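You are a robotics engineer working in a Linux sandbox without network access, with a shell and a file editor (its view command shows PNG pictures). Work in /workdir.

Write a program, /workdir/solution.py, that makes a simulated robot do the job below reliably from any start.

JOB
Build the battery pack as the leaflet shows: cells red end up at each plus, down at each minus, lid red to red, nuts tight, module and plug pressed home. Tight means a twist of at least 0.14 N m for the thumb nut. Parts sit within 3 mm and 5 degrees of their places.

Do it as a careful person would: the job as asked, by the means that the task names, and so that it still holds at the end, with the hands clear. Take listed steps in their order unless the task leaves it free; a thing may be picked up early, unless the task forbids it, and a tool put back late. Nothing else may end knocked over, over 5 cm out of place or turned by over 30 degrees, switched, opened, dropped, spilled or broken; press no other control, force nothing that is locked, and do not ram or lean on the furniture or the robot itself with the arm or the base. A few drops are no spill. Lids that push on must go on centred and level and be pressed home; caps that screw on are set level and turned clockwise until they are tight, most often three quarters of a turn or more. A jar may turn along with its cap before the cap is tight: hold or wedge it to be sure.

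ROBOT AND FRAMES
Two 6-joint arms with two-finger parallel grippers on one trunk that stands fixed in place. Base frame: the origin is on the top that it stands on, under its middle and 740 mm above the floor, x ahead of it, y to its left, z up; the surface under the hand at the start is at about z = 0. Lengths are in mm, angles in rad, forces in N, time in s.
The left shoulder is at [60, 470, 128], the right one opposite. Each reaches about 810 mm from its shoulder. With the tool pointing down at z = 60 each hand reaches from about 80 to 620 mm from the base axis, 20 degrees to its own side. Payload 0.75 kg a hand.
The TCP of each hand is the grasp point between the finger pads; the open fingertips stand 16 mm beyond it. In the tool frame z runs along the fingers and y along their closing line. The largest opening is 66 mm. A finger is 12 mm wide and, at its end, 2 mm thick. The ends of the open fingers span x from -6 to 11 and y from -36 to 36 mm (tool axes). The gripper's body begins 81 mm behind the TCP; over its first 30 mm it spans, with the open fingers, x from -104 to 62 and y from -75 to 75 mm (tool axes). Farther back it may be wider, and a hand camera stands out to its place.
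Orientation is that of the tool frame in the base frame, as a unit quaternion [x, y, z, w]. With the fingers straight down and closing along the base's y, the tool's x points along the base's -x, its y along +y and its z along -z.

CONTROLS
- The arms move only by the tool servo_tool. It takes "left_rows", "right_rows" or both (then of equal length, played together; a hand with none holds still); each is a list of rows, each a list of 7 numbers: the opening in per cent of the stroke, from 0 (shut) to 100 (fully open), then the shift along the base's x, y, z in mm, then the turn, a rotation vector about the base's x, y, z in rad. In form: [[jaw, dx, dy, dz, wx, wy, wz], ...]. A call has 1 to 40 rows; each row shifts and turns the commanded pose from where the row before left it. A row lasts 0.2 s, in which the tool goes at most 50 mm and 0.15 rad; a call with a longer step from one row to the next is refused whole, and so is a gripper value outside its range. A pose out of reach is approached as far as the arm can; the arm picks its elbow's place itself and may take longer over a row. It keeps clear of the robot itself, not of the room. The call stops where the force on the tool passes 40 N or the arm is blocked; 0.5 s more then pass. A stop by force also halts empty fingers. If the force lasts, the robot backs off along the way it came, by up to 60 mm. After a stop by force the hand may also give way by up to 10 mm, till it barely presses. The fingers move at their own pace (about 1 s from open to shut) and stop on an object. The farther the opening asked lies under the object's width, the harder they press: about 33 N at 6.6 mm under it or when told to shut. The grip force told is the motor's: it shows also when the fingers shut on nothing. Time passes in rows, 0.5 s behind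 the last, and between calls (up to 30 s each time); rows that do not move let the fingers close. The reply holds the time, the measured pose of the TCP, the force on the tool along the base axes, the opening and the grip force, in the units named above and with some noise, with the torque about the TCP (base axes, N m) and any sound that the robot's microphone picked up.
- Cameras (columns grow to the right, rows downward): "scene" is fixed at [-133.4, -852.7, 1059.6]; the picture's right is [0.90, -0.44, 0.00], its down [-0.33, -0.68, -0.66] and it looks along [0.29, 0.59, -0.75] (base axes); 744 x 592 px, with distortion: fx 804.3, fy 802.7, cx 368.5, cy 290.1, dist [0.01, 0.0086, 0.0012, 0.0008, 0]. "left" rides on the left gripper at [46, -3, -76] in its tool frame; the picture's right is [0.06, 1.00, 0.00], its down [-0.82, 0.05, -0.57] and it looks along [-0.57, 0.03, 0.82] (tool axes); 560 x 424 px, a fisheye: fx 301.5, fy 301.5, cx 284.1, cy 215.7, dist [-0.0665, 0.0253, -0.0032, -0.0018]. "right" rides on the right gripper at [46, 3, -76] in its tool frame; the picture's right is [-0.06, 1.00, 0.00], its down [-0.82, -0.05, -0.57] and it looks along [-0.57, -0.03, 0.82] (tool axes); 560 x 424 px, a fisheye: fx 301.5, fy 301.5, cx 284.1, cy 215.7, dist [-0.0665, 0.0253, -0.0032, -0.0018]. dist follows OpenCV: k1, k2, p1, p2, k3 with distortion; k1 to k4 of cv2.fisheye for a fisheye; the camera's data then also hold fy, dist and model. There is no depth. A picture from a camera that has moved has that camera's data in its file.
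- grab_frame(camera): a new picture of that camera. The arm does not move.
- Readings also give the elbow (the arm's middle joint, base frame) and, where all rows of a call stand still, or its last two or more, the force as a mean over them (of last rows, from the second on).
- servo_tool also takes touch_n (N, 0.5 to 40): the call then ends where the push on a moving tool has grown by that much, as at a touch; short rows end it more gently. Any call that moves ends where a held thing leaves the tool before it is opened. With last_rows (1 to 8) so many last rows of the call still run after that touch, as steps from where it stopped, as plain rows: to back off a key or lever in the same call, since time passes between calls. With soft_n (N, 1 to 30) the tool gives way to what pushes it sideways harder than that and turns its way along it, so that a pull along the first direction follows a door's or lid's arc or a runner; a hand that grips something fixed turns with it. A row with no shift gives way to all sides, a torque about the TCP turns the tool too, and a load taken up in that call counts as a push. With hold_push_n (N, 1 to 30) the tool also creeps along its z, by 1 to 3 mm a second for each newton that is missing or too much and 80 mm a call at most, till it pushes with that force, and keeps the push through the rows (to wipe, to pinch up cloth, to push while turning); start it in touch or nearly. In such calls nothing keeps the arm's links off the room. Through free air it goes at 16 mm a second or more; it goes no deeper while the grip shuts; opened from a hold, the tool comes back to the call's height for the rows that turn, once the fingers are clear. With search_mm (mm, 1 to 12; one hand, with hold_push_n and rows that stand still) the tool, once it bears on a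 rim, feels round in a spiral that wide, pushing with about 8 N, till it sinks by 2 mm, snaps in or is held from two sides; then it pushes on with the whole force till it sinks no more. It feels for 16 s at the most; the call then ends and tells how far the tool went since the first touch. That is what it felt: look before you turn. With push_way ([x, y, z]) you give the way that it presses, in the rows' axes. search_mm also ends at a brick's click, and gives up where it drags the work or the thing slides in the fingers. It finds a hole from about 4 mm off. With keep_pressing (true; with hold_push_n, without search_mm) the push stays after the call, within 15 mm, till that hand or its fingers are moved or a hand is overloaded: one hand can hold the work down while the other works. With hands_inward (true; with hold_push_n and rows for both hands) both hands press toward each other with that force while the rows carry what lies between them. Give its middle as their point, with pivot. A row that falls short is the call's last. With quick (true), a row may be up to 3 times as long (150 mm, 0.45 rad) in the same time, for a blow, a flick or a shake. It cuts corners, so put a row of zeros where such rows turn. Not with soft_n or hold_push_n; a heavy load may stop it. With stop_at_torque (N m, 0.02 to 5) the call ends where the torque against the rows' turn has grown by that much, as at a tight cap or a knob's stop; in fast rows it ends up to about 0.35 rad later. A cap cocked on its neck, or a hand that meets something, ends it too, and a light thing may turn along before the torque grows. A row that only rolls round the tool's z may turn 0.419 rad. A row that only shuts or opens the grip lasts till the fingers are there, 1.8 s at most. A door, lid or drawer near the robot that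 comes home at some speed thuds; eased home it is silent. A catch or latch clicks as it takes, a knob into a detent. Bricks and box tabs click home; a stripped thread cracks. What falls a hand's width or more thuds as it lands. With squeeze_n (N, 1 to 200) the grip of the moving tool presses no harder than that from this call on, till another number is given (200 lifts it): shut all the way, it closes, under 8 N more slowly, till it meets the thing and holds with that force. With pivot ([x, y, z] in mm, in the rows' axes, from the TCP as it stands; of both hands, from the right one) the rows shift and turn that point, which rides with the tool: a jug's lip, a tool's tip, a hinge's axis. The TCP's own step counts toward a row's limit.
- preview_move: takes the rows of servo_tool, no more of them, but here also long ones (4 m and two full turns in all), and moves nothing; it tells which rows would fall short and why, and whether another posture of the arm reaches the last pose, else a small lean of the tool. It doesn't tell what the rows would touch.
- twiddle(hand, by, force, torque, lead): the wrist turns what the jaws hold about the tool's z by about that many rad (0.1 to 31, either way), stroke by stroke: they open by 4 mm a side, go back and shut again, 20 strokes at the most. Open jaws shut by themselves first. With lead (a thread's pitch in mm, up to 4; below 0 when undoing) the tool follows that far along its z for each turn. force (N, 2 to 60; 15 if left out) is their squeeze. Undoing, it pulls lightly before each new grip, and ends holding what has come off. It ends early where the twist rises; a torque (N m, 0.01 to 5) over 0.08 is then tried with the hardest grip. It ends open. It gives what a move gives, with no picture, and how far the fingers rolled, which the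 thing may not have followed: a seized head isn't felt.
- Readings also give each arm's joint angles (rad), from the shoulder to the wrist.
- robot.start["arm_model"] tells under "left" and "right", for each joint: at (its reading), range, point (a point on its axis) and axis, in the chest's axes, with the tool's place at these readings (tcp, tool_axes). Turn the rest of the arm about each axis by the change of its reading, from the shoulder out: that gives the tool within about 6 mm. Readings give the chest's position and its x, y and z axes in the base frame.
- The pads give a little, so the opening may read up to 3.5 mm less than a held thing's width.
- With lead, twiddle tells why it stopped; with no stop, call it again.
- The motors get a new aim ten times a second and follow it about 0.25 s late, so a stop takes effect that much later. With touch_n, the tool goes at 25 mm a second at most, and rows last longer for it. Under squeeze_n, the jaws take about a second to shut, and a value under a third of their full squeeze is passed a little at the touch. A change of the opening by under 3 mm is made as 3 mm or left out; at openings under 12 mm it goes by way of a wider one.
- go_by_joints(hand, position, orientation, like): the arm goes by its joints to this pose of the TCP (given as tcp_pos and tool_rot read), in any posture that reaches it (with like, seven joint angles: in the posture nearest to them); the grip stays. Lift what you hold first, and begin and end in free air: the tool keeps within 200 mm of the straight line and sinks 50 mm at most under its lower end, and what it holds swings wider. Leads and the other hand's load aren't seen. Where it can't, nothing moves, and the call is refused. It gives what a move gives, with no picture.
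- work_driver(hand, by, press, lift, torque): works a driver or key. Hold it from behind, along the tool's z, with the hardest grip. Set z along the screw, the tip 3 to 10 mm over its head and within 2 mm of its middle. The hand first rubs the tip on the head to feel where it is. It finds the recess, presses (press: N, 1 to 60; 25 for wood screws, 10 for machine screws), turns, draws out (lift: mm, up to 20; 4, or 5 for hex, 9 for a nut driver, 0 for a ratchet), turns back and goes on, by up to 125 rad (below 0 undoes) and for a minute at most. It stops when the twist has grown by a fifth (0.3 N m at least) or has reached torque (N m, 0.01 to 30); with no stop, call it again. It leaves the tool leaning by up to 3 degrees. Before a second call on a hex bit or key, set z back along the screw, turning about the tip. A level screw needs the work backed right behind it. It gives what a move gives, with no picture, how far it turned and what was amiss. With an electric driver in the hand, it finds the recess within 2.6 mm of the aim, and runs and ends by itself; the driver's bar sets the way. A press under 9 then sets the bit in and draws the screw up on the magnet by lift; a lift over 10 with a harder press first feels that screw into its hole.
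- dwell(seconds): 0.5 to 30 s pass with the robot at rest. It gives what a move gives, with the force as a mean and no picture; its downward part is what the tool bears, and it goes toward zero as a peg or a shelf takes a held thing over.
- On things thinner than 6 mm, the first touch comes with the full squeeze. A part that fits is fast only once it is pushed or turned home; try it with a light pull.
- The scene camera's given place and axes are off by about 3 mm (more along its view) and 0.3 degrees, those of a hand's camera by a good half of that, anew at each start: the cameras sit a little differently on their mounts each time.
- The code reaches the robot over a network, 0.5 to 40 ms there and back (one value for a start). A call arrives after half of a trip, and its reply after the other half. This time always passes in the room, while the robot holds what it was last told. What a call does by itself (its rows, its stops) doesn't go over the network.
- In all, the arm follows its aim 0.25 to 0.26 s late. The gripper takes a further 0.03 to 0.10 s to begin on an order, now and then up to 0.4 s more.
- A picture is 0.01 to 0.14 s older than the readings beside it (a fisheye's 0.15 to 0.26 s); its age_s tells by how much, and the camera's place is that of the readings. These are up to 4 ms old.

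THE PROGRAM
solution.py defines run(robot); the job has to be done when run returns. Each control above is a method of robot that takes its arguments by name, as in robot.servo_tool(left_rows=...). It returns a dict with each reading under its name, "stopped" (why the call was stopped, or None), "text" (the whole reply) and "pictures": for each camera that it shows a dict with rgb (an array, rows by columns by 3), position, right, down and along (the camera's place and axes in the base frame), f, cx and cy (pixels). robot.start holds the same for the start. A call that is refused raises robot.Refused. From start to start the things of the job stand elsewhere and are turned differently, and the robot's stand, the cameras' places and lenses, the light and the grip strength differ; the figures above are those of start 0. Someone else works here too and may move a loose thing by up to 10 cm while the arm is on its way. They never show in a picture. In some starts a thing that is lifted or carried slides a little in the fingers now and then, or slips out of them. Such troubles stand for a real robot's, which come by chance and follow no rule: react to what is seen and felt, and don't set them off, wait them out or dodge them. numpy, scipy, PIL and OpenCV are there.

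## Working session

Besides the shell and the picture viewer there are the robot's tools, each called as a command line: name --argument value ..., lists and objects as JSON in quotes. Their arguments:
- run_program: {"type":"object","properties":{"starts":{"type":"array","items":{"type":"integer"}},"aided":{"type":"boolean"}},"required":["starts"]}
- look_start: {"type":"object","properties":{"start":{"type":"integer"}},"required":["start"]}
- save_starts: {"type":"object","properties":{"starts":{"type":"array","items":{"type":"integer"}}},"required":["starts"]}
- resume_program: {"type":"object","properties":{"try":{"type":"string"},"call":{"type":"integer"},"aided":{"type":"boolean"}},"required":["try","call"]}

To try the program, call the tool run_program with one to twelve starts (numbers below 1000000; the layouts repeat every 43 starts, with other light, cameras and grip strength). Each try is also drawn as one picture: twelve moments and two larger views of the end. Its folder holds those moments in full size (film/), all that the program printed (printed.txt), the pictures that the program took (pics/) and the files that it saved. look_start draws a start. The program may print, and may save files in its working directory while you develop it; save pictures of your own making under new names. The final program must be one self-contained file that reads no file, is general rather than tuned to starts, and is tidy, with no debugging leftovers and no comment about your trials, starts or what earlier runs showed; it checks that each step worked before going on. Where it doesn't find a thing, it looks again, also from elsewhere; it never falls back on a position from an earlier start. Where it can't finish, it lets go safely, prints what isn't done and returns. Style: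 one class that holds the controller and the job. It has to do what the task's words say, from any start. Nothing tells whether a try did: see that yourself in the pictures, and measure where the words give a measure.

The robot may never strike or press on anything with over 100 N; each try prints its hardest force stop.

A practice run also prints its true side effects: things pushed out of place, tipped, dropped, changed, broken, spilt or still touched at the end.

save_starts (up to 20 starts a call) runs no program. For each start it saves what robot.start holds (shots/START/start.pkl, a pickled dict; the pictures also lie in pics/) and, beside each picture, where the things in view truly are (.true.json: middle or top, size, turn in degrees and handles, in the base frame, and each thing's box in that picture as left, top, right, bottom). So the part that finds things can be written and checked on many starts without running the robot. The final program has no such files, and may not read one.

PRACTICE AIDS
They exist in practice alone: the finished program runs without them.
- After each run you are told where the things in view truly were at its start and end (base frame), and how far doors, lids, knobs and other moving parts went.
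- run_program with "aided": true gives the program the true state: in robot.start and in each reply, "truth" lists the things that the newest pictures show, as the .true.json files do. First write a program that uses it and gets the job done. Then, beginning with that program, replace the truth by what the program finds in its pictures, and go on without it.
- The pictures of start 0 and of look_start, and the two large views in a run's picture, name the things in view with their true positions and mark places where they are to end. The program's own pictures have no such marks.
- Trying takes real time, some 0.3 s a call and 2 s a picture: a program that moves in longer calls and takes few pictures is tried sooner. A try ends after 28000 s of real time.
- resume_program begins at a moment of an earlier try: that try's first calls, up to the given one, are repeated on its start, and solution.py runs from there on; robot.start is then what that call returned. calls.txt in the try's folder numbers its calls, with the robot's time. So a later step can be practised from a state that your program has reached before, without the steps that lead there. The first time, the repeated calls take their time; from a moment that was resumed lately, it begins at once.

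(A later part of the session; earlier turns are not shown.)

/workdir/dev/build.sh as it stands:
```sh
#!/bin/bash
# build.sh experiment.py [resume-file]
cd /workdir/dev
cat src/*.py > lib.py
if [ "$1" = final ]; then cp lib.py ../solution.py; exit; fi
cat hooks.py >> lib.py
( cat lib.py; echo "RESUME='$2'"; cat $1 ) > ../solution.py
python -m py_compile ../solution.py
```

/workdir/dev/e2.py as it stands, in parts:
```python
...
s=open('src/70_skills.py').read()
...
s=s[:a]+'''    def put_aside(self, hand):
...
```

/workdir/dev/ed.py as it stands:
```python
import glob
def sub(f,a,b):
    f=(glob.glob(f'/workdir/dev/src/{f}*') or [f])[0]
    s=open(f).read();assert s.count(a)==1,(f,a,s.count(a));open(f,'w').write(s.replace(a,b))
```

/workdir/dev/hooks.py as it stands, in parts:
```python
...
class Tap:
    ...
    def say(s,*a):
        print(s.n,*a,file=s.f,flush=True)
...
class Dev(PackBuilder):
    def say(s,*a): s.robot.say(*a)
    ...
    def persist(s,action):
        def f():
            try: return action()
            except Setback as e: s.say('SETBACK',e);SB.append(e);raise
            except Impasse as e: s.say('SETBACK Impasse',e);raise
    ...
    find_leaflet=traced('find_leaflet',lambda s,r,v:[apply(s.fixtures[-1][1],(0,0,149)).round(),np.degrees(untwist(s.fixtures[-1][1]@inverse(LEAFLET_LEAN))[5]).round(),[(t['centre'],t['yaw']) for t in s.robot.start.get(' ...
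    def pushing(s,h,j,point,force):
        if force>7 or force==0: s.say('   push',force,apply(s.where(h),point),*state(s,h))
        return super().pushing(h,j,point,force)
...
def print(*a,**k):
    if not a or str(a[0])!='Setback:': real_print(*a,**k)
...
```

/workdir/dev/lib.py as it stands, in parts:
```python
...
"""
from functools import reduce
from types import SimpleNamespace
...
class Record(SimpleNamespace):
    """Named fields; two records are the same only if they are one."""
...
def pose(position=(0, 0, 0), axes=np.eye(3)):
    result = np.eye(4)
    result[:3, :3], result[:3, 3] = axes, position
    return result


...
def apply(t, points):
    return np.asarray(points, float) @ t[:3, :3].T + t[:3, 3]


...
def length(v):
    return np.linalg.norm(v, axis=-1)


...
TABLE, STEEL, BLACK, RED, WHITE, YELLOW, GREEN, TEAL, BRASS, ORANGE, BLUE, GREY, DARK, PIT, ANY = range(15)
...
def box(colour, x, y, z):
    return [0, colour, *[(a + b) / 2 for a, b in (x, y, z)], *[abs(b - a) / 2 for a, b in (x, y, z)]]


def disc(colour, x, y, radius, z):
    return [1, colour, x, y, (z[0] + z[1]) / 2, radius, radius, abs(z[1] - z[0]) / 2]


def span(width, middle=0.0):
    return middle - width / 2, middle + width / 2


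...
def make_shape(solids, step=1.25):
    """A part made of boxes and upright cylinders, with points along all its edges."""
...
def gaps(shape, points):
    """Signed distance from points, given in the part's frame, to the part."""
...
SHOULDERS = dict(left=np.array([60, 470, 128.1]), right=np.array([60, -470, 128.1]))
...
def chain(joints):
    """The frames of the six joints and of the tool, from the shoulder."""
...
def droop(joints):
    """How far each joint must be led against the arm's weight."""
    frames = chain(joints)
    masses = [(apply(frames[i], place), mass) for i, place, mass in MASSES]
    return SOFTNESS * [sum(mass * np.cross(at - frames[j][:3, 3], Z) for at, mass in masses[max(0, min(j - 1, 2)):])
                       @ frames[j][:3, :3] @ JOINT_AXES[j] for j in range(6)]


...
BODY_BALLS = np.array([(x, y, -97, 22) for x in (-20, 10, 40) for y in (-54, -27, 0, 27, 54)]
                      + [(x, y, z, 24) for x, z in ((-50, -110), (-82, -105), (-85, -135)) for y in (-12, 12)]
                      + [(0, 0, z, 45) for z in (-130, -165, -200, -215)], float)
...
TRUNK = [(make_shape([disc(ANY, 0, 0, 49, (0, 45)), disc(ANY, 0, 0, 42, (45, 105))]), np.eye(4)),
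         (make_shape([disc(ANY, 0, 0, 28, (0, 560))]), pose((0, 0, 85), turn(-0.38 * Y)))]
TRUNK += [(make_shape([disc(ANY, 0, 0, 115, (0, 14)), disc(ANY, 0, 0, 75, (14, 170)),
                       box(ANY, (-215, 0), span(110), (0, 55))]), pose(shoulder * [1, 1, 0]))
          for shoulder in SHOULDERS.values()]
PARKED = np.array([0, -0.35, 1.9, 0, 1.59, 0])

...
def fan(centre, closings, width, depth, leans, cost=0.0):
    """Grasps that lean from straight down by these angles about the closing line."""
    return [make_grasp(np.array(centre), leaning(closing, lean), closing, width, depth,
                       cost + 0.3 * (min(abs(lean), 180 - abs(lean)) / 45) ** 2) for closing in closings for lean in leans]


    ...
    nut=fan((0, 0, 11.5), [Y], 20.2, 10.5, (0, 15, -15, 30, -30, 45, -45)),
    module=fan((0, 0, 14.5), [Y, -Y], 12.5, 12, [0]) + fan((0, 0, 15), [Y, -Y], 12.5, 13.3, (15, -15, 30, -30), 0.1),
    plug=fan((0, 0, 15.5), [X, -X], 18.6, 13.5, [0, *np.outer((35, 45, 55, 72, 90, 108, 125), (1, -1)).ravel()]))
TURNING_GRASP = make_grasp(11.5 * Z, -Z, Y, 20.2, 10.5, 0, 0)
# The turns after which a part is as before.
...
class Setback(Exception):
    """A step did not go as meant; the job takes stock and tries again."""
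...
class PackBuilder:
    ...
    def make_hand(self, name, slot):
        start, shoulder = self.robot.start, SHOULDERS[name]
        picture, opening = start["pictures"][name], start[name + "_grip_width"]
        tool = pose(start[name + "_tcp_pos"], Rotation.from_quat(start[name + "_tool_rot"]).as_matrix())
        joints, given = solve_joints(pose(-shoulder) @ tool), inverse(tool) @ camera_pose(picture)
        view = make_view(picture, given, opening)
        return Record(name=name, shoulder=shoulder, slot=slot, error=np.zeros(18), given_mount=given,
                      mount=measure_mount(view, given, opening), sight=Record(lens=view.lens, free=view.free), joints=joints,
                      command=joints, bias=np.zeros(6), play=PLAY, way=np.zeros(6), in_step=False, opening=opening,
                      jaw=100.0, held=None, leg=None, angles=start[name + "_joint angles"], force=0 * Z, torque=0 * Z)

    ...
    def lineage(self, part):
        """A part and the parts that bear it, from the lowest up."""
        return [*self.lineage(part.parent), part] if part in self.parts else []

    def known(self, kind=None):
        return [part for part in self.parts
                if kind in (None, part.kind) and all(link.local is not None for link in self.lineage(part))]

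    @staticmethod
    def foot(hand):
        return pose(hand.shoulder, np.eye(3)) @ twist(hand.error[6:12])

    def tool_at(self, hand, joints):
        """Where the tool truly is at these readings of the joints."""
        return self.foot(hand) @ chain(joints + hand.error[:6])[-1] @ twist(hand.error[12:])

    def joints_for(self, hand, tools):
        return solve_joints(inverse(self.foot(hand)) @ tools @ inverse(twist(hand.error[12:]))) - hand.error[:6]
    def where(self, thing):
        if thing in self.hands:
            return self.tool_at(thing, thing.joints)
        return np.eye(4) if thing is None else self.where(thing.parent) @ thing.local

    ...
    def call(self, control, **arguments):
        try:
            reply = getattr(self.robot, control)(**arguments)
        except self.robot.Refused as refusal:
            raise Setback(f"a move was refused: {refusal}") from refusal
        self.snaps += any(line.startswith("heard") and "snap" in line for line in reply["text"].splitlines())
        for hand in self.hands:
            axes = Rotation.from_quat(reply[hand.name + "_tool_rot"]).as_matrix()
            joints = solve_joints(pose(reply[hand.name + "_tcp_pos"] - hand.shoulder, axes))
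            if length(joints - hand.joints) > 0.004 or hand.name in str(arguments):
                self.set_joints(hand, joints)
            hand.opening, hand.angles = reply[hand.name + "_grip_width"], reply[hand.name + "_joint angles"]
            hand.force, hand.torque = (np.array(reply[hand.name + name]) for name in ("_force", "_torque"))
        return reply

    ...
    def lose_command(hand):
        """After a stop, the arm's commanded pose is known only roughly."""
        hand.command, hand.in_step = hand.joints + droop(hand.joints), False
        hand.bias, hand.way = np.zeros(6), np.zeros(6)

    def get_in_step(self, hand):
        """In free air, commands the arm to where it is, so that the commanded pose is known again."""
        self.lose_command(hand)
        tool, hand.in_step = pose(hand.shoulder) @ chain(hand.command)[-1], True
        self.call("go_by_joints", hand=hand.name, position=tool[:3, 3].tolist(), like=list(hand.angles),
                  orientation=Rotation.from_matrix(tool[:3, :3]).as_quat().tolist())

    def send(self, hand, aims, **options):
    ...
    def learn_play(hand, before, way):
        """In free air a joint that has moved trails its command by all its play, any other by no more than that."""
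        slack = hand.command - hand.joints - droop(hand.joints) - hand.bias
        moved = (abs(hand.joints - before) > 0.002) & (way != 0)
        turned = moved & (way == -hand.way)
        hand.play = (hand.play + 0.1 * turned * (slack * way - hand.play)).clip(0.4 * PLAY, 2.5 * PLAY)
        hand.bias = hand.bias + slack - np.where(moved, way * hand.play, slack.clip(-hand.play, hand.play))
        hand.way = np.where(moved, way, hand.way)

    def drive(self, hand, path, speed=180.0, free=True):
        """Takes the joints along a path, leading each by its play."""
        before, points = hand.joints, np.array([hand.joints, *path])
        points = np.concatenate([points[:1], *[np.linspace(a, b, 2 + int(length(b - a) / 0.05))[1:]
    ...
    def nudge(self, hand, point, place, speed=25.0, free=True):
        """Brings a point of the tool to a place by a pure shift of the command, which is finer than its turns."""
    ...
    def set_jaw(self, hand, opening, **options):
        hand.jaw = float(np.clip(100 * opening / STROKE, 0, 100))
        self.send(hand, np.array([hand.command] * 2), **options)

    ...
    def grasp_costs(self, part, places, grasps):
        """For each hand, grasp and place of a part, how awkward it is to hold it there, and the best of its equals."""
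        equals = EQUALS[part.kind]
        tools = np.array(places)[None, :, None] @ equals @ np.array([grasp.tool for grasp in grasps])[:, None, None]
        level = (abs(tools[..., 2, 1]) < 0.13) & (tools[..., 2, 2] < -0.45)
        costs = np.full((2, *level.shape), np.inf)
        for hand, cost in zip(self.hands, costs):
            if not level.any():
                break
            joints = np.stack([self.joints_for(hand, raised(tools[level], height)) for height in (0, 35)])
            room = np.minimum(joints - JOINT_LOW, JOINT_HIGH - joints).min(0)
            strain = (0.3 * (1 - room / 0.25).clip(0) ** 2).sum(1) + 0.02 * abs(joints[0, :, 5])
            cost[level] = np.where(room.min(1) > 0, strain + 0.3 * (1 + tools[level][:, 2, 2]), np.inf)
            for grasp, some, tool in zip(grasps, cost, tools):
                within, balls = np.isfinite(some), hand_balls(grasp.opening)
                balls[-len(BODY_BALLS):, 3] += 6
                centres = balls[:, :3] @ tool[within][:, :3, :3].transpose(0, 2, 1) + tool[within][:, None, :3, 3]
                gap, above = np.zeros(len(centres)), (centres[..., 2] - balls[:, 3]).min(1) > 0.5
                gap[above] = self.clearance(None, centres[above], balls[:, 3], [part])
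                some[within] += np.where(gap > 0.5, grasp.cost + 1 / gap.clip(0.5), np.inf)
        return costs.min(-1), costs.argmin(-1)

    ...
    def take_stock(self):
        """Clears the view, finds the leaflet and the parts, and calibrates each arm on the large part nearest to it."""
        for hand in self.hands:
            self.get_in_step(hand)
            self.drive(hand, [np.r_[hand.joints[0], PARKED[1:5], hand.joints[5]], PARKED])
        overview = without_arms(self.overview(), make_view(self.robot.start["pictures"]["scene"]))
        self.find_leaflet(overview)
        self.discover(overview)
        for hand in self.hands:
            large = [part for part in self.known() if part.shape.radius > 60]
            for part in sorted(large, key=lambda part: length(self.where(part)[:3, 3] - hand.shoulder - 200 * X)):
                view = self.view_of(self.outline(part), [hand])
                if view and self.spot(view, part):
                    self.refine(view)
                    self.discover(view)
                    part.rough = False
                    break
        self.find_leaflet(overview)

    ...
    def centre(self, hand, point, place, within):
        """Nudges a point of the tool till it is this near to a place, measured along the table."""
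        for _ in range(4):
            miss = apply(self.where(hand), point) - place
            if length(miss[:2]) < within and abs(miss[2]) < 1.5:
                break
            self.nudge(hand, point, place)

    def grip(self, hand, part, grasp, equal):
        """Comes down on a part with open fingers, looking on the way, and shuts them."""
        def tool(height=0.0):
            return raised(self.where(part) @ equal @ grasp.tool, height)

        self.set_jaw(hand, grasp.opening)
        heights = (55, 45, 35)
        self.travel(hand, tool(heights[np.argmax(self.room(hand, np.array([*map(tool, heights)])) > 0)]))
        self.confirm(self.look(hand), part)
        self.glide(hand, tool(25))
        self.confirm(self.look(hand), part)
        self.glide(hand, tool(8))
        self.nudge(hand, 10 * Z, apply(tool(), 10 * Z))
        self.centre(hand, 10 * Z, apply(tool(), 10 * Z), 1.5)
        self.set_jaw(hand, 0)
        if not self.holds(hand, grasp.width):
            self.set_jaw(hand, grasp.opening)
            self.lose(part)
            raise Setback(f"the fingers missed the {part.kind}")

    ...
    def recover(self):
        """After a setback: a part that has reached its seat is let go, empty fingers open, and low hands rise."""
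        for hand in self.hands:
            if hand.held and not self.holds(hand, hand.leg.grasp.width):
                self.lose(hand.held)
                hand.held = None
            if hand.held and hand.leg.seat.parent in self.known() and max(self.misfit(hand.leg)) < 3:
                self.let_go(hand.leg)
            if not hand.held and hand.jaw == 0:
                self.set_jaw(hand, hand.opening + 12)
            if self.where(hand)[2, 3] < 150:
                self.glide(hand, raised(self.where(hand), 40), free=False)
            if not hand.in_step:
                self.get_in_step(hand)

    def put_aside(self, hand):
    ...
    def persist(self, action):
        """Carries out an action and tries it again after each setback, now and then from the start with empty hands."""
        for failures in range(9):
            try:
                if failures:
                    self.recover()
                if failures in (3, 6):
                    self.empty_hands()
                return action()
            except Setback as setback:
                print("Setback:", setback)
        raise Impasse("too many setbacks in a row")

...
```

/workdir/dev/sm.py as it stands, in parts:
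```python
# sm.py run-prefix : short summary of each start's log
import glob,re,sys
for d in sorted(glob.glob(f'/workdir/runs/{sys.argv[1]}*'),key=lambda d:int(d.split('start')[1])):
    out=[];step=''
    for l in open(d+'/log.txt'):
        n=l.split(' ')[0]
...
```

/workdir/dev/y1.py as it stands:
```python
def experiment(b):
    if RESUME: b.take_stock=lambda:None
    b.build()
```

```bash
cd /workdir/dev; cat > e3.py <<'E'
from ed import sub
sub('40','''TRUNK += [(make_shape([disc(ANY, 0, 0, 115, (0, 14)), disc(ANY, 0, 0, 75, (14, 170)),
                       box(ANY, (-215, 0), span(110), (0, 55))]), pose(shoulder * [1, 1, 0]))
          for shoulder in SHOULDERS.values()]
''','''ARM_FOOT = make_shape([disc(ANY, 0, 0, 115, (0, 14)), disc(ANY, 0, 0, 75, (14, 170)),
                       box(ANY, (-215, 0), span(110), (0, 55))])
TRUNK += [(ARM_FOOT, pose(shoulder * (X + Y))) for shoulder in SHOULDERS.values()]
''')
sub('45','''    module=fan((0, 0, 14.5), [Y, -Y], 12.5, 12, [0]) + fan((0, 0, 15), [Y, -Y], 12.5, 13.3, (15, -15, 30, -30), 0.1),
''','''    module=fan((0, 0, 14.5), [Y, -Y], 12.5, 12, [0]) + fan((0, 0, 15), [Y, -Y], 12.5, 13.3, (15, -15, 30, -30), 0.1)
    + [Record(**{**vars(grasp), "unsteady": np.inf}) for grasp in fan((0, 0, 8.7), [X, -X], 46, 12, (20, -20, 35, -35), 0.5)],
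''')
sub('60','''                some[within] += np.where(gap > 0.5, grasp.cost + 1 / gap.clip(0.5), np.inf)
''','''                foot = (gaps(ARM_FOOT, centres[:, body] - hand.shoulder * (X + Y)) - balls[body, 3]).min(1)
                cramped = 14 * (1 - foot / 39).clip(0) ** 2
                some[within] += np.where(gap > 0.5, grasp.cost + cramped + 1 / gap.clip(0.5), np.inf)
''')
sub('60','''                balls[-len(BODY_BALLS):, 3] += 6
''','''                body = balls[:, 2] < -90
                balls[body, 3] += 6
''')
sub('55','''        try:
            reply = getattr(self.robot, control)(**arguments)
        except self.robot.Refused as refusal:
            raise Setback(f"a move was refused: {refusal}") from refusal
''','''        reply = getattr(self.robot, control)(**arguments)
''')
sub('55','''        hand.command, hand.in_step = hand.joints + droop(hand.joints), False
        hand.bias, hand.way = np.zeros(6), np.zeros(6)
''','''        hand.command, hand.bias, hand.way = hand.joints + droop(hand.joints), np.zeros(6), np.zeros(6)
''')
sub('55','''        tool, hand.in_step = pose(hand.shoulder) @ chain(hand.command)[-1], True
        self.call("go_by_joints", hand=hand.name, position=tool[:3, 3].tolist(), like=list(hand.angles),
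                  orientation=Rotation.from_matrix(tool[:3, :3]).as_quat().tolist())
''','''        tool = pose(hand.shoulder) @ chain(hand.command)[-1]
        with suppress(self.robot.Refused):
            self.call("go_by_joints", hand=hand.name, position=tool[:3, 3].tolist(), like=list(hand.angles),
                      orientation=Rotation.from_matrix(tool[:3, :3]).as_quat().tolist())
''')
sub('10','from functools','from contextlib import suppress\nfrom functools')
sub('50',' in_step=False,','')
sub('55','''    @staticmethod
    def learn_play(hand, before, way):''','''    def learn_play(self, hand, before, way):''')
sub('55','''        hand.way = np.where(moved, way, hand.way)
''','''        hand.way = np.where(moved, way, hand.way)
        if length((chain(hand.joints + hand.bias)[-1] - chain(hand.joints)[-1])[:3, 3]) > 24:
            self.lose_command(hand)
            raise Setback(f"the {hand.name} arm falls short of its aim")
''')
sub('70','''            if not hand.in_step:
                self.get_in_step(hand)
''','''            self.get_in_step(hand)
''')
sub('70','''            except Setback as setback:
                print("Setback:", setback)
        raise''','''            except (Setback, self.robot.Refused) as setback:
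                print("Setback:", setback)
        raise''')
sub('70','''        self.centre(hand, 10 * Z, apply(tool(), 10 * Z), 1.5)
        self.set_jaw(hand, 0)
''','''        if self.centre(hand, 10 * Z, apply(tool(), 10 * Z), 1.5) > 5:
            raise Setback(f"the fingers don't get round the {part.kind}")
        self.set_jaw(hand, 0)
''')
sub('70','''        """Nudges a point of the tool till it is this near to a place, measured along the table."""''','''        """Nudges a point of the tool till it is this near to a place along the table; gives the distance that is left."""''')
sub('70','''            self.nudge(hand, point, place)

    def grip''','''            self.nudge(hand, point, place)
        return length(apply(self.where(hand), point) - place)

    def grip''')
sub('hooks.py','''    def pushing(s''','''    def learn_play(s,h,*a):
        b=h.bias;super().learn_play(h,*a);d=length((chain(h.joints+h.bias)[-1]-chain(h.joints)[-1])[:3,3])
        if d>12: s.say('   bias %.0f'%d,h.bias,h.play*1000)
    def pushing(s''')
sub('hooks.py','except Setback as e: s.say','except (Setback,s.robot.Refused) as e: s.say')
E
python e3.py; ./build.sh y1.py; cd /tmp; OMP_NUM_THREADS=1 timeout 500 python /workdir/dev/fake.py 4 | tail -20; grep SETB /tmp/fake/log.txt | head -20
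```

```text
Can't go on: the work makes no headway
Not done: put a cell into socket 1
Not done: put a cell into socket 3
Not done: put a cell into socket 5
Not done: put a cell into socket 2
Not done: put a cell into socket 4
Not done: put a cell into socket 6
Not done: put on the spacer
Not done: put on the lid
Not done: set on thumb nut 1
Not done: tighten thumb nut 1
Not done: set on thumb nut 2
Not done: tighten thumb nut 2
Not done: press in the module
Not done: press in the plug
12 setbacks; real 223 s
153 SETBACK the cell is not where it was
172 SETBACK the cell is not where it was
217 SETBACK the cell is not where it was
239 SETBACK the cell is not where it was
296 SETBACK the cell is not where it was
313 SETBACK the cell is not where it was
333 SETBACK the cell is not where it was
353 SETBACK the cell is not where it was
374 SETBACK the cell is not where it was
397 SETBACK the cell is not where it was
444 SETBACK the cell is not where it was
467 SETBACK the cell is not where it was
```

run_program --starts '[80,84,58,67,61,62,71,82,55,51,43,81]' --aided true

```text
start 80: the program ran to its end; ended at 1314 s after 668 calls; force stops 0; side effects: none; picture: runs/040_start80/film.png
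truly, at the start (base frame, mm): cell cradle middle [251.0, -1.0, 45.0], turned 109.0 degrees; teal cell middle [311.0, 221.0, 38.0], turned -113.0 degrees; teal cell middle [289.0, 271.0, 38.0], turned -63.0 degrees; teal cell middle [127.0, 99.0, 9.0], turned -127.0 degrees; teal cell middle [274.0, 236.0, 38.0], turned 37.0 degrees; teal cell middle [326.0, 256.0, 38.0], turned 87.0 degrees; teal cell middle [297.0, 186.0, 38.0], turned 137.0 degrees; yellow cell spacer middle [514.0, -290.0, 6.0], turned 24.0 degrees; contact lid middle [206.0, -261.0, 10.0], turned -101.0 degrees; thumb nut middle [374.0, -123.0, 8.0], turned -3.0 degrees; thumb nut middle [427.0, -139.0, 8.0], turned -100.0 degrees; blue protection module middle [91.0, 334.0, 9.0], turned -165.0 degrees; orange link plug middle [417.0, -203.0, 6.0], turned 68.0 degrees; battery pack leaflet middle [538.0, 105.0, 133.0], turned -87.0 degrees; cell stand middle [293.0, 229.0, 10.0], turned -113.0 degrees
truly, at the end (base frame, mm): cell cradle middle [239.0, -8.0, 45.0], turned 110.0 degrees; teal cell middle [243.0, -18.0, 42.0], turned 154.0 degrees; teal cell middle [220.0, 44.0, 42.0], turned -95.0 degrees; teal cell middle [228.0, 23.0, 42.0], turned -169.0 degrees; teal cell middle [235.0, 2.0, 42.0], turned 80.0 degrees; teal cell middle [258.0, -59.0, 42.0], turned 175.0 degrees; teal cell middle [250.0, -39.0, 42.0], turned 120.0 degrees; yellow cell spacer middle [239.0, -7.0, 69.0], turned 109.0 degrees; contact lid middle [240.0, -8.0, 84.0], turned 110.0 degrees; thumb nut middle [266.0, -82.0, 93.0], turned -45.0 degrees; thumb nut middle [212.0, 66.0, 93.0], turned -147.0 degrees; blue protection module middle [247.0, -28.0, 95.0], turned 110.0 degrees; orange link plug middle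 [228.0, 26.0, 102.0], turned 111.0 degrees; cell stand middle [293.0, 229.0, 10.0], turned -113.0 degrees; battery pack leaflet middle [538.0, 105.0, 133.0], turned -87.0 degrees
2 setbacks; real 1019 s

start 84: the program ran to its end; ended at 1405 s after 744 calls; force stops 0; side effects: none; picture: runs/040_start84/film.png
truly, at the start (base frame, mm): cell cradle middle [223.0, -33.0, 45.0], turned -89.0 degrees; teal cell middle [191.0, 151.0, 38.0], turned -92.0 degrees; teal cell middle [152.0, 190.0, 38.0], turned -42.0 degrees; teal cell middle [150.0, 114.0, 38.0], turned 8.0 degrees; teal cell middle [151.0, 152.0, 38.0], turned 58.0 degrees; teal cell middle [301.0, 116.0, 9.0], turned 0.0 degrees; teal cell middle [190.0, 113.0, 38.0], turned 158.0 degrees; yellow cell spacer middle [115.0, -39.0, 6.0], turned 85.0 degrees; contact lid middle [194.0, -301.0, 10.0], turned -80.0 degrees; thumb nut middle [290.0, -175.0, 8.0], turned -160.0 degrees; thumb nut middle [383.0, -242.0, 8.0], turned -41.0 degrees; blue protection module middle [96.0, 326.0, 9.0], turned -147.0 degrees; orange link plug middle [352.0, -340.0, 6.0], turned 156.0 degrees; battery pack leaflet middle [494.0, 28.0, 133.0], turned -79.0 degrees; cell stand middle [171.0, 152.0, 10.0], turned -92.0 degrees
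truly, at the end (base frame, mm): cell cradle middle [224.0, -31.0, 45.0], turned -91.0 degrees; teal cell middle [224.0, -21.0, 42.0], turned 121.0 degrees; teal cell middle [223.0, -86.0, 42.0], turned -56.0 degrees; teal cell middle [224.0, 24.0, 42.0], turned 55.0 degrees; teal cell middle [224.0, -42.0, 42.0], turned 60.0 degrees; teal cell middle [223.0, -64.0, 42.0], turned -169.0 degrees; teal cell middle [224.0, 2.0, 42.0], turned 146.0 degrees; yellow cell spacer middle [223.0, -31.0, 69.0], turned -91.0 degrees; contact lid middle [223.0, -31.0, 84.0], turned -90.0 degrees; thumb nut middle [223.0, -110.0, 93.0], turned 127.0 degrees; thumb nut middle [225.0, 48.0, 93.0], turned -3.0 degrees; blue protection module middle [224.0, -9.0, 95.0], turned -91.0 degrees; orange link plug middle [223.0, -67.0, 102.0], turned 90.0 degrees; cell stand middle [171.0, 152.0, 10.0], turned -92.0 degrees
0 setbacks; real 1149 s

start 58: the program ran to its end; ended at 1206 s after 614 calls; force stops 0; side effects: none; picture: runs/040_start58/film.png
truly, at the start (base frame, mm): cell cradle middle [152.0, 105.0, 45.0], turned 84.0 degrees; teal cell middle [318.0, 250.0, 38.0], turned -81.0 degrees; teal cell middle [273.0, 281.0, 38.0], turned -31.0 degrees; teal cell middle [284.0, 206.0, 38.0], turned 19.0 degrees; teal cell middle [279.0, 244.0, 38.0], turned 69.0 degrees; teal cell middle [258.0, 438.0, 9.0], turned 167.0 degrees; teal cell middle [324.0, 212.0, 38.0], turned 169.0 degrees; yellow cell spacer middle [306.0, -202.0, 6.0], turned -107.0 degrees; contact lid middle [222.0, -146.0, 10.0], turned -98.0 degrees; thumb nut middle [319.0, 112.0, 8.0], turned 4.0 degrees; thumb nut middle [236.0, 39.0, 8.0], turned 105.0 degrees; blue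 protection module middle [188.0, 389.0, 9.0], turned -89.0 degrees; orange link plug middle [295.0, -67.0, 6.0], turned -143.0 degrees; battery pack leaflet middle [488.0, 124.0, 133.0], turned -96.0 degrees; cell stand middle [298.0, 247.0, 10.0], turned -81.0 degrees
truly, at the end (base frame, mm): cell cradle middle [155.0, 106.0, 45.0], turned 83.0 degrees; teal cell middle [154.0, 94.0, 42.0], turned 127.0 degrees; teal cell middle [162.0, 160.0, 42.0], turned -88.0 degrees; teal cell middle [148.0, 51.0, 42.0], turned 48.0 degrees; teal cell middle [157.0, 116.0, 42.0], turned 52.0 degrees; teal cell middle [160.0, 139.0, 42.0], turned 157.0 degrees; teal cell middle [151.0, 73.0, 42.0], turned 107.0 degrees; yellow cell spacer middle [155.0, 106.0, 69.0], turned -98.0 degrees; contact lid middle [156.0, 105.0, 84.0], turned 83.0 degrees; thumb nut middle [145.0, 27.0, 93.0], turned -54.0 degrees; thumb nut middle [165.0, 184.0, 93.0], turned 11.0 degrees; blue protection module middle [153.0, 84.0, 95.0], turned 82.0 degrees; orange link plug middle [161.0, 141.0, 102.0], turned -97.0 degrees; cell stand middle [299.0, 247.0, 10.0], turned -81.0 degrees; battery pack leaflet middle [488.0, 124.0, 133.0], turned -96.0 degrees
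1 setbacks; real 923 s

start 67: the program ran to its end; ended at 1359 s after 694 calls; force stops 0; side effects: none; picture: runs/040_start67/film.png
truly, at the start (base frame, mm): cell cradle middle [289.0, -16.0, 45.0], turned -85.0 degrees; teal cell middle [347.0, 150.0, 9.0], turned 174.0 degrees; teal cell middle [234.0, 260.0, 38.0], turned -49.0 degrees; teal cell middle [222.0, 185.0, 38.0], turned 1.0 degrees; teal cell middle [228.0, 223.0, 38.0], turned 51.0 degrees; teal cell middle [325.0, 266.0, 9.0], turned 27.0 degrees; teal cell middle [261.0, 179.0, 38.0], turned 151.0 degrees; yellow cell spacer middle [138.0, -36.0, 6.0], turned -90.0 degrees; contact lid middle [267.0, -269.0, 10.0], turned -116.0 degrees; thumb nut middle [397.0, -179.0, 8.0], turned -127.0 degrees; thumb nut middle [353.0, -188.0, 8.0], turned -101.0 degrees; blue protection module middle [194.0, 389.0, 9.0], turned 37.0 degrees; orange link plug middle [362.0, -294.0, 6.0], turned 176.0 degrees; battery pack leaflet middle [516.0, 106.0, 133.0], turned -81.0 degrees; cell stand middle [248.0, 220.0, 10.0], turned -99.0 degrees
truly, at the end (base frame, mm): cell cradle middle [287.0, -20.0, 45.0], turned -88.0 degrees; teal cell middle [287.0, -9.0, 42.0], turned -139.0 degrees; teal cell middle [288.0, -75.0, 42.0], turned -83.0 degrees; teal cell middle [285.0, 35.0, 42.0], turned 59.0 degrees; teal cell middle [287.0, -30.0, 42.0], turned 61.0 degrees; teal cell middle [288.0, -52.0, 42.0], turned -162.0 degrees; teal cell middle [286.0, 13.0, 42.0], turned 117.0 degrees; yellow cell spacer middle [286.0, -19.0, 69.0], turned -88.0 degrees; contact lid middle [287.0, -19.0, 84.0], turned -88.0 degrees; thumb nut middle [290.0, -98.0, 93.0], turned 164.0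 degrees; thumb nut middle [284.0, 59.0, 93.0], turned -118.0 degrees; blue protection module middle [286.0, 3.0, 95.0], turned -87.0 degrees; orange link plug middle [288.0, -55.0, 102.0], turned 94.0 degrees; cell stand middle [246.0, 219.0, 10.0], turned -99.0 degrees; battery pack leaflet middle [516.0, 106.0, 133.0], turned -81.0 degrees
1 setbacks; real 1017 s

start 61: the program ran to its end; ended at 1245 s after 635 calls; force stops 0; side effects: none; picture: runs/040_start61/film.png
truly, at the start (base frame, mm): cell cradle middle [198.0, 76.0, 45.0], turned 134.0 degrees; teal cell middle [154.0, 286.0, 38.0], turned -85.0 degrees; teal cell middle [111.0, 321.0, 38.0], turned -35.0 degrees; teal cell middle [117.0, 245.0, 38.0], turned 15.0 degrees; teal cell middle [114.0, 283.0, 38.0], turned 65.0 degrees; teal cell middle [237.0, 301.0, 9.0], turned -138.0 degrees; teal cell middle [157.0, 248.0, 38.0], turned 165.0 degrees; yellow cell spacer middle [146.0, -144.0, 6.0], turned -117.0 degrees; contact lid middle [266.0, -138.0, 10.0], turned -89.0 degrees; thumb nut middle [326.0, -45.0, 8.0], turned -143.0 degrees; thumb nut middle [327.0, -155.0, 8.0], turned -19.0 degrees; blue protection module middle [257.0, 476.0, 9.0], turned 120.0 degrees; orange link plug middle [264.0, -282.0, 6.0], turned -105.0 degrees; battery pack leaflet middle [511.0, 70.0, 133.0], turned -86.0 degrees; cell stand middle [134.0, 284.0, 10.0], turned -85.0 degrees
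truly, at the end (base frame, mm): cell cradle middle [199.0, 78.0, 45.0], turned 136.0 degrees; yellow cell spacer middle [200.0, 78.0, 69.0], turned 135.0 degrees; contact lid middle [199.0, 79.0, 84.0], turned 136.0 degrees; thumb nut middle [143.0, 133.0, 93.0], turned -137.0 degrees; thumb nut middle [256.0, 23.0, 93.0], turned -58.0 degrees; blue protection module middle [215.0, 63.0, 96.0], turned 136.0 degrees; orange link plug middle [173.0, 103.0, 102.0], turned 136.0 degrees; cell stand middle [133.0, 284.0, 10.0], turned -85.0 degrees
1 setbacks; real 1038 s

start 62: the program ran to its end; ended at 1194 s after 595 calls; force stops 0; side effects: none; picture: runs/040_start62/film.png
truly, at the start (base frame, mm): cell cradle middle [169.0, 44.0, 45.0], turned 171.0 degrees; teal cell middle [178.0, 288.0, 38.0], turned -65.0 degrees; teal cell middle [126.0, 306.0, 38.0], turned -15.0 degrees; teal cell middle [158.0, 237.0, 38.0], turned 35.0 degrees; teal cell middle [142.0, 271.0, 38.0], turned 85.0 degrees; teal cell middle [322.0, 373.0, 9.0], turned 10.0 degrees; teal cell middle [194.0, 254.0, 38.0], turned -175.0 degrees; yellow cell spacer middle [149.0, -102.0, 6.0], turned 173.0 degrees; contact lid middle [315.0, -146.0, 10.0], turned -87.0 degrees; thumb nut middle [321.0, 20.0, 8.0], turned 111.0 degrees; thumb nut middle [366.0, -38.0, 8.0], turned -106.0 degrees; blue protection module middle [207.0, 425.0, 9.0], turned 42.0 degrees; orange link plug middle [297.0, -270.0, 6.0], turned -159.0 degrees; battery pack leaflet middle [539.0, -4.0, 133.0], turned -93.0 degrees; cell stand middle [160.0, 280.0, 10.0], turned -65.0 degrees
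truly, at the end (base frame, mm): cell cradle middle [167.0, 30.0, 45.0], turned 166.0 degrees; teal cell middle [178.0, 28.0, 42.0], turned -148.0 degrees; teal cell middle [114.0, 43.0, 42.0], turned 37.0 degrees; teal cell middle [221.0, 17.0, 42.0], turned 131.0 degrees; teal cell middle [157.0, 33.0, 42.0], turned 137.0 degrees; teal cell middle [136.0, 38.0, 42.0], turned -113.0 degrees; teal cell middle [200.0, 23.0, 42.0], turned -139.0 degrees; yellow cell spacer middle [168.0, 31.0, 69.0], turned 166.0 degrees; contact lid middle [167.0, 30.0, 84.0], turned 166.0 degrees; thumb nut middle [91.0, 49.0, 93.0], turned 1.0 degrees; thumb nut middle [244.0, 11.0, 93.0], turned -137.0 degrees; blue protection module middle [188.0, 25.0, 95.0], turned 166.0 degrees; orange link plug middle [132.0, 39.0, 102.0], turned 167.0 degrees; cell stand middle [161.0, 280.0, 10.0], turned -64.0 degrees
0 setbacks; real 905 s

start 71: the program ran to its end; ended at 1339 s after 705 calls; force stops 0; side effects: none; picture: runs/040_start71/film.png
truly, at the start (base frame, mm): cell cradle middle [267.0, 36.0, 45.0], turned 102.0 degrees; teal cell middle [225.0, 226.0, 38.0], turned -88.0 degrees; teal cell middle [184.0, 262.0, 38.0], turned -38.0 degrees; teal cell middle [186.0, 186.0, 38.0], turned 12.0 degrees; teal cell middle [185.0, 224.0, 38.0], turned 62.0 degrees; teal cell middle [348.0, 247.0, 9.0], turned 65.0 degrees; teal cell middle [226.0, 188.0, 38.0], turned 162.0 degrees; yellow cell spacer middle [108.0, -153.0, 6.0], turned -99.0 degrees; contact lid middle [243.0, -182.0, 10.0], turned -57.0 degrees; thumb nut middle [420.0, -82.0, 8.0], turned -11.0 degrees; thumb nut middle [342.0, -193.0, 8.0], turned 152.0 degrees; blue protection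 module middle [205.0, 406.0, 9.0], turned -119.0 degrees; orange link plug middle [460.0, -278.0, 6.0], turned 172.0 degrees; cell stand middle [205.0, 225.0, 10.0], turned -88.0 degrees; battery pack leaflet middle [559.0, 2.0, 133.0], turned -90.0 degrees
truly, at the end (base frame, mm): cell cradle middle [271.0, 34.0, 45.0], turned 99.0 degrees; teal cell middle [273.0, 23.0, 42.0], turned 143.0 degrees; teal cell middle [263.0, 89.0, 42.0], turned -61.0 degrees; teal cell middle [280.0, -20.0, 42.0], turned 65.0 degrees; teal cell middle [270.0, 45.0, 42.0], turned 68.0 degrees; teal cell middle [266.0, 67.0, 42.0], turned 17.0 degrees; teal cell middle [276.0, 2.0, 42.0], turned 138.0 degrees; yellow cell spacer middle [271.0, 34.0, 69.0], turned -82.0 degrees; contact lid middle [272.0, 35.0, 84.0], turned 99.0 degrees; thumb nut middle [259.0, 113.0, 93.0], turned -51.0 degrees; thumb nut middle [283.0, -44.0, 93.0], turned 102.0 degrees; blue protection module middle [275.0, 13.0, 95.0], turned 99.0 degrees; orange link plug middle [267.0, 70.0, 102.0], turned 99.0 degrees; cell stand middle [205.0, 225.0, 10.0], turned -89.0 degrees
0 setbacks; real 1082 s

start 82: the program ran to its end; ended at 1248 s after 625 calls; force stops 0; side effects: none; picture: runs/040_start82/film.png
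truly, at the start (base frame, mm): cell cradle middle [139.0, 151.0, 45.0], turned -21.0 degrees; teal cell middle [336.0, 306.0, 38.0], turned -83.0 degrees; teal cell middle [292.0, 339.0, 38.0], turned -33.0 degrees; teal cell middle [197.0, 361.0, 9.0], turned -117.0 degrees; teal cell middle [297.0, 301.0, 38.0], turned 67.0 degrees; teal cell middle [371.0, 427.0, 9.0], turned -130.0 degrees; teal cell middle [341.0, 268.0, 38.0], turned 167.0 degrees; yellow cell spacer middle [143.0, -78.0, 6.0], turned 35.0 degrees; contact lid middle [286.0, -79.0, 10.0], turned -95.0 degrees; thumb nut middle [288.0, 81.0, 8.0], turned -155.0 degrees; thumb nut middle [394.0, -46.0, 8.0], turned 30.0 degrees; blue protection module middle [230.0, 447.0, 9.0], turned 111.0 degrees; orange link plug middle [252.0, -201.0, 6.0], turned 111.0 degrees; cell stand middle [317.0, 303.0, 10.0], turned -83.0 degrees; battery pack leaflet middle [556.0, 211.0, 133.0], turned -83.0 degrees
truly, at the end (base frame, mm): cell cradle middle [140.0, 154.0, 45.0], turned -22.0 degrees; teal cell middle [90.0, 174.0, 42.0], turned -157.0 degrees; teal cell middle [192.0, 134.0, 42.0], turned -32.0 degrees; teal cell middle [171.0, 142.0, 42.0], turned -20.0 degrees; teal cell middle [151.0, 150.0, 42.0], turned 129.0 degrees; teal cell middle [130.0, 158.0, 42.0], turned -60.0 degrees; teal cell middle [110.0, 166.0, 42.0], turned -177.0 degrees; yellow cell spacer middle [141.0, 154.0, 69.0], turned 158.0 degrees; contact lid middle [140.0, 153.0, 84.0], turned -22.0 degrees; thumb nut middle [67.0, 183.0, 93.0], turned 85.0 degrees; thumb nut middle [214.0, 125.0, 93.0], turned -28.0 degrees; blue protection module middle [120.0, 161.0, 95.0], turned -21.0 degrees; orange link plug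 middle [173.0, 140.0, 102.0], turned 159.0 degrees; cell stand middle [317.0, 303.0, 10.0], turned -83.0 degrees; battery pack leaflet middle [556.0, 211.0, 133.0], turned -83.0 degrees
1 setbacks; real 953 s

start 55: the program ran to its end; ended at 1238 s after 622 calls; force stops 0; side effects: none; picture: runs/040_start55/film.png
truly, at the start (base frame, mm): 
truly, at the end (base frame, mm): cell cradle middle [178.0, 47.0, 45.0], turned -177.0 degrees; teal cell middle [233.0, 50.0, 42.0], turned -132.0 degrees; teal cell middle [123.0, 44.0, 42.0], turned 158.0 degrees; teal cell middle [189.0, 48.0, 42.0], turned -139.0 degrees; teal cell middle [167.0, 47.0, 42.0], turned 154.0 degrees; teal cell middle [145.0, 46.0, 42.0], turned 91.0 degrees; teal cell middle [211.0, 49.0, 42.0], turned 178.0 degrees; yellow cell spacer middle [179.0, 47.0, 69.0], turned -177.0 degrees; contact lid middle [179.0, 47.0, 84.0], turned -177.0 degrees; thumb nut middle [99.0, 43.0, 93.0], turned -65.0 degrees; thumb nut middle [257.0, 51.0, 93.0], turned -46.0 degrees; blue protection module middle [200.0, 49.0, 95.0], turned -176.0 degrees; orange link plug middle [143.0, 45.0, 102.0], turned -176.0 degrees; cell stand middle [326.0, 195.0, 10.0], turned -119.0 degrees
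0 setbacks; real 966 s

start 51: the program ran to its end; ended at 1379 s after 696 calls; force stops 0; side effects: none; picture: runs/040_start51/film.png
truly, at the start (base frame, mm): 
truly, at the end (base frame, mm): cell cradle middle [274.0, -6.0, 45.0], turned -112.0 degrees; teal cell middle [294.0, 45.0, 42.0], turned 113.0 degrees; teal cell middle [253.0, -57.0, 42.0], turned 77.0 degrees; teal cell middle [277.0, 4.0, 42.0], turned -142.0 degrees; teal cell middle [269.0, -16.0, 42.0], turned 38.0 degrees; teal cell middle [261.0, -37.0, 42.0], turned 145.0 degrees; teal cell middle [285.0, 24.0, 42.0], turned 93.0 degrees; yellow cell spacer middle [273.0, -6.0, 69.0], turned -112.0 degrees; contact lid middle [274.0, -6.0, 84.0], turned -112.0 degrees; thumb nut middle [244.0, -80.0, 93.0], turned -96.0 degrees; thumb nut middle [303.0, 67.0, 93.0], turned 117.0 degrees; blue protection module middle [282.0, 14.0, 96.0], turned -112.0 degrees; orange link plug middle [261.0, -40.0, 102.0], turned 68.0 degrees; cell stand middle [317.0, 188.0, 10.0], turned -89.0 degrees
1 setbacks; real 1070 s

start 43: the program ran to its end; ended at 1168 s after 596 calls; force stops 0; side effects: none; picture: runs/040_start43/film.png
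truly, at the start (base frame, mm): cell cradle middle [189.0, -118.0, 45.0], turned -142.0 degrees; teal cell middle [322.0, 80.0, 38.0], turned -102.0 degrees; teal cell middle [291.0, 126.0, 38.0], turned -52.0 degrees; teal cell middle [275.0, 51.0, 38.0], turned -2.0 degrees; teal cell middle [283.0, 88.0, 38.0], turned 48.0 degrees; teal cell middle [416.0, 187.0, 9.0], turned 7.0 degrees; teal cell middle [314.0, 43.0, 38.0], turned 148.0 degrees; yellow cell spacer middle [152.0, -316.0, 6.0], turned 172.0 degrees; contact lid middle [302.0, -353.0, 10.0], turned -79.0 degrees; thumb nut middle [352.0, -140.0, 8.0], turned -102.0 degrees; thumb nut middle [327.0, -214.0, 8.0], turned 97.0 degrees; blue protection module middle [121.0, 251.0, 9.0], turned -33.0 degrees; orange link plug middle [393.0, -369.0, 6.0], turned -44.0 degrees; cell stand middle [303.0, 84.0, 10.0], turned -102.0 degrees; battery pack leaflet middle [558.0, -91.0, 133.0], turned -84.0 degrees
truly, at the end (base frame, mm): cell cradle middle [189.0, -129.0, 45.0], turned -144.0 degrees; teal cell middle [197.0, -123.0, 42.0], turned -83.0 degrees; teal cell middle [144.0, -161.0, 42.0], turned -95.0 degrees; teal cell middle [233.0, -97.0, 42.0], turned -178.0 degrees; teal cell middle [180.0, -135.0, 42.0], turned 5.0 degrees; teal cell middle [162.0, -148.0, 42.0], turned 123.0 degrees; teal cell middle [215.0, -110.0, 42.0], turned 107.0 degrees; yellow cell spacer middle [188.0, -129.0, 69.0], turned -144.0 degrees; contact lid middle [189.0, -130.0, 84.0], turned -144.0 degrees; thumb nut middle [125.0, -176.0, 93.0], turned -120.0 degrees; thumb nut middle [253.0, -83.0, 93.0], turned 56.0 degrees; blue protection module middle [206.0, -117.0, 95.0], turned -144.0 degrees; orange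 link plug middle [159.0, -151.0, 102.0], turned -145.0 degrees; cell stand middle [302.0, 84.0, 10.0], turned -102.0 degrees
0 setbacks; real 898 s

start 81: the program ran to its end; ended at 1296 s after 646 calls; force stops 0; side effects: none; picture: runs/040_start81/film.png
truly, at the start (base frame, mm): cell cradle middle [313.0, -89.0, 45.0], turned -93.0 degrees; teal cell middle [296.0, 104.0, 38.0], turned -97.0 degrees; teal cell middle [261.0, 147.0, 38.0], turned -47.0 degrees; teal cell middle [129.0, 79.0, 9.0], turned 0.0 degrees; teal cell middle [256.0, 109.0, 38.0], turned 53.0 degrees; teal cell middle [301.0, 142.0, 38.0], turned 103.0 degrees; teal cell middle [291.0, 66.0, 38.0], turned 153.0 degrees; yellow cell spacer middle [106.0, -111.0, 6.0], turned 115.0 degrees; contact lid middle [213.0, -266.0, 10.0], turned -82.0 degrees; thumb nut middle [365.0, -253.0, 8.0], turned 14.0 degrees; thumb nut middle [312.0, -283.0, 8.0], turned 167.0 degrees; blue protection module middle [245.0, 210.0, 9.0], turned 33.0 degrees; orange link plug middle [263.0, -467.0, 6.0], turned -40.0 degrees; cell stand middle [276.0, 107.0, 10.0], turned -97.0 degrees; battery pack leaflet middle [535.0, 25.0, 133.0], turned -104.0 degrees
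truly, at the end (base frame, mm): cell cradle middle [311.0, -92.0, 45.0], turned -93.0 degrees; teal cell middle [312.0, -81.0, 42.0], turned -48.0 degrees; teal cell middle [308.0, -146.0, 42.0], turned -31.0 degrees; teal cell middle [309.0, -124.0, 42.0], turned -104.0 degrees; teal cell middle [310.0, -103.0, 42.0], turned -93.0 degrees; teal cell middle [314.0, -37.0, 42.0], turned 151.0 degrees; teal cell middle [313.0, -59.0, 42.0], turned 114.0 degrees; yellow cell spacer middle [311.0, -91.0, 69.0], turned -94.0 degrees; contact lid middle [310.0, -92.0, 84.0], turned -93.0 degrees; thumb nut middle [315.0, -13.0, 93.0], turned -53.0 degrees; thumb nut middle [307.0, -171.0, 93.0], turned 120.0 degrees; blue protection module middle [312.0, -70.0, 95.0], turned -93.0 degrees; orange link plug middle [309.0, -128.0, 102.0], turned 87.0 degrees; cell stand middle [276.0, 107.0, 10.0], turned -96.0 degrees
1 setbacks; real 952 s
```

```bash
cd /workdir/dev; python sm.py 040
```

```text
040_start43 595 end | 
040_start51 694 end | [258 lid] the lid is not where it was
040_start55 621 end | 
040_start58 613 end | [177 spacer] the right arm was stopped: stopped in row 9 (right hand): the held thing left the tool; the commanded pose is 
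040_start61 634 end | [368 set on nut 2] the nut is not where it was
040_start62 594 end | 
040_start67 693 end | [297 lid] the lid is not where it was
040_start71 704 end | 
040_start80 666 end | [435 set on nut 2] the cradle is not where it was ; [470 set on nut 2] the cradle is not where it was
040_start81 645 end | [276 set on nut 1] the nut is not where it was
040_start82 624 end | [127 5] the cell doesn't go into its place
040_start84 743 end | 
```

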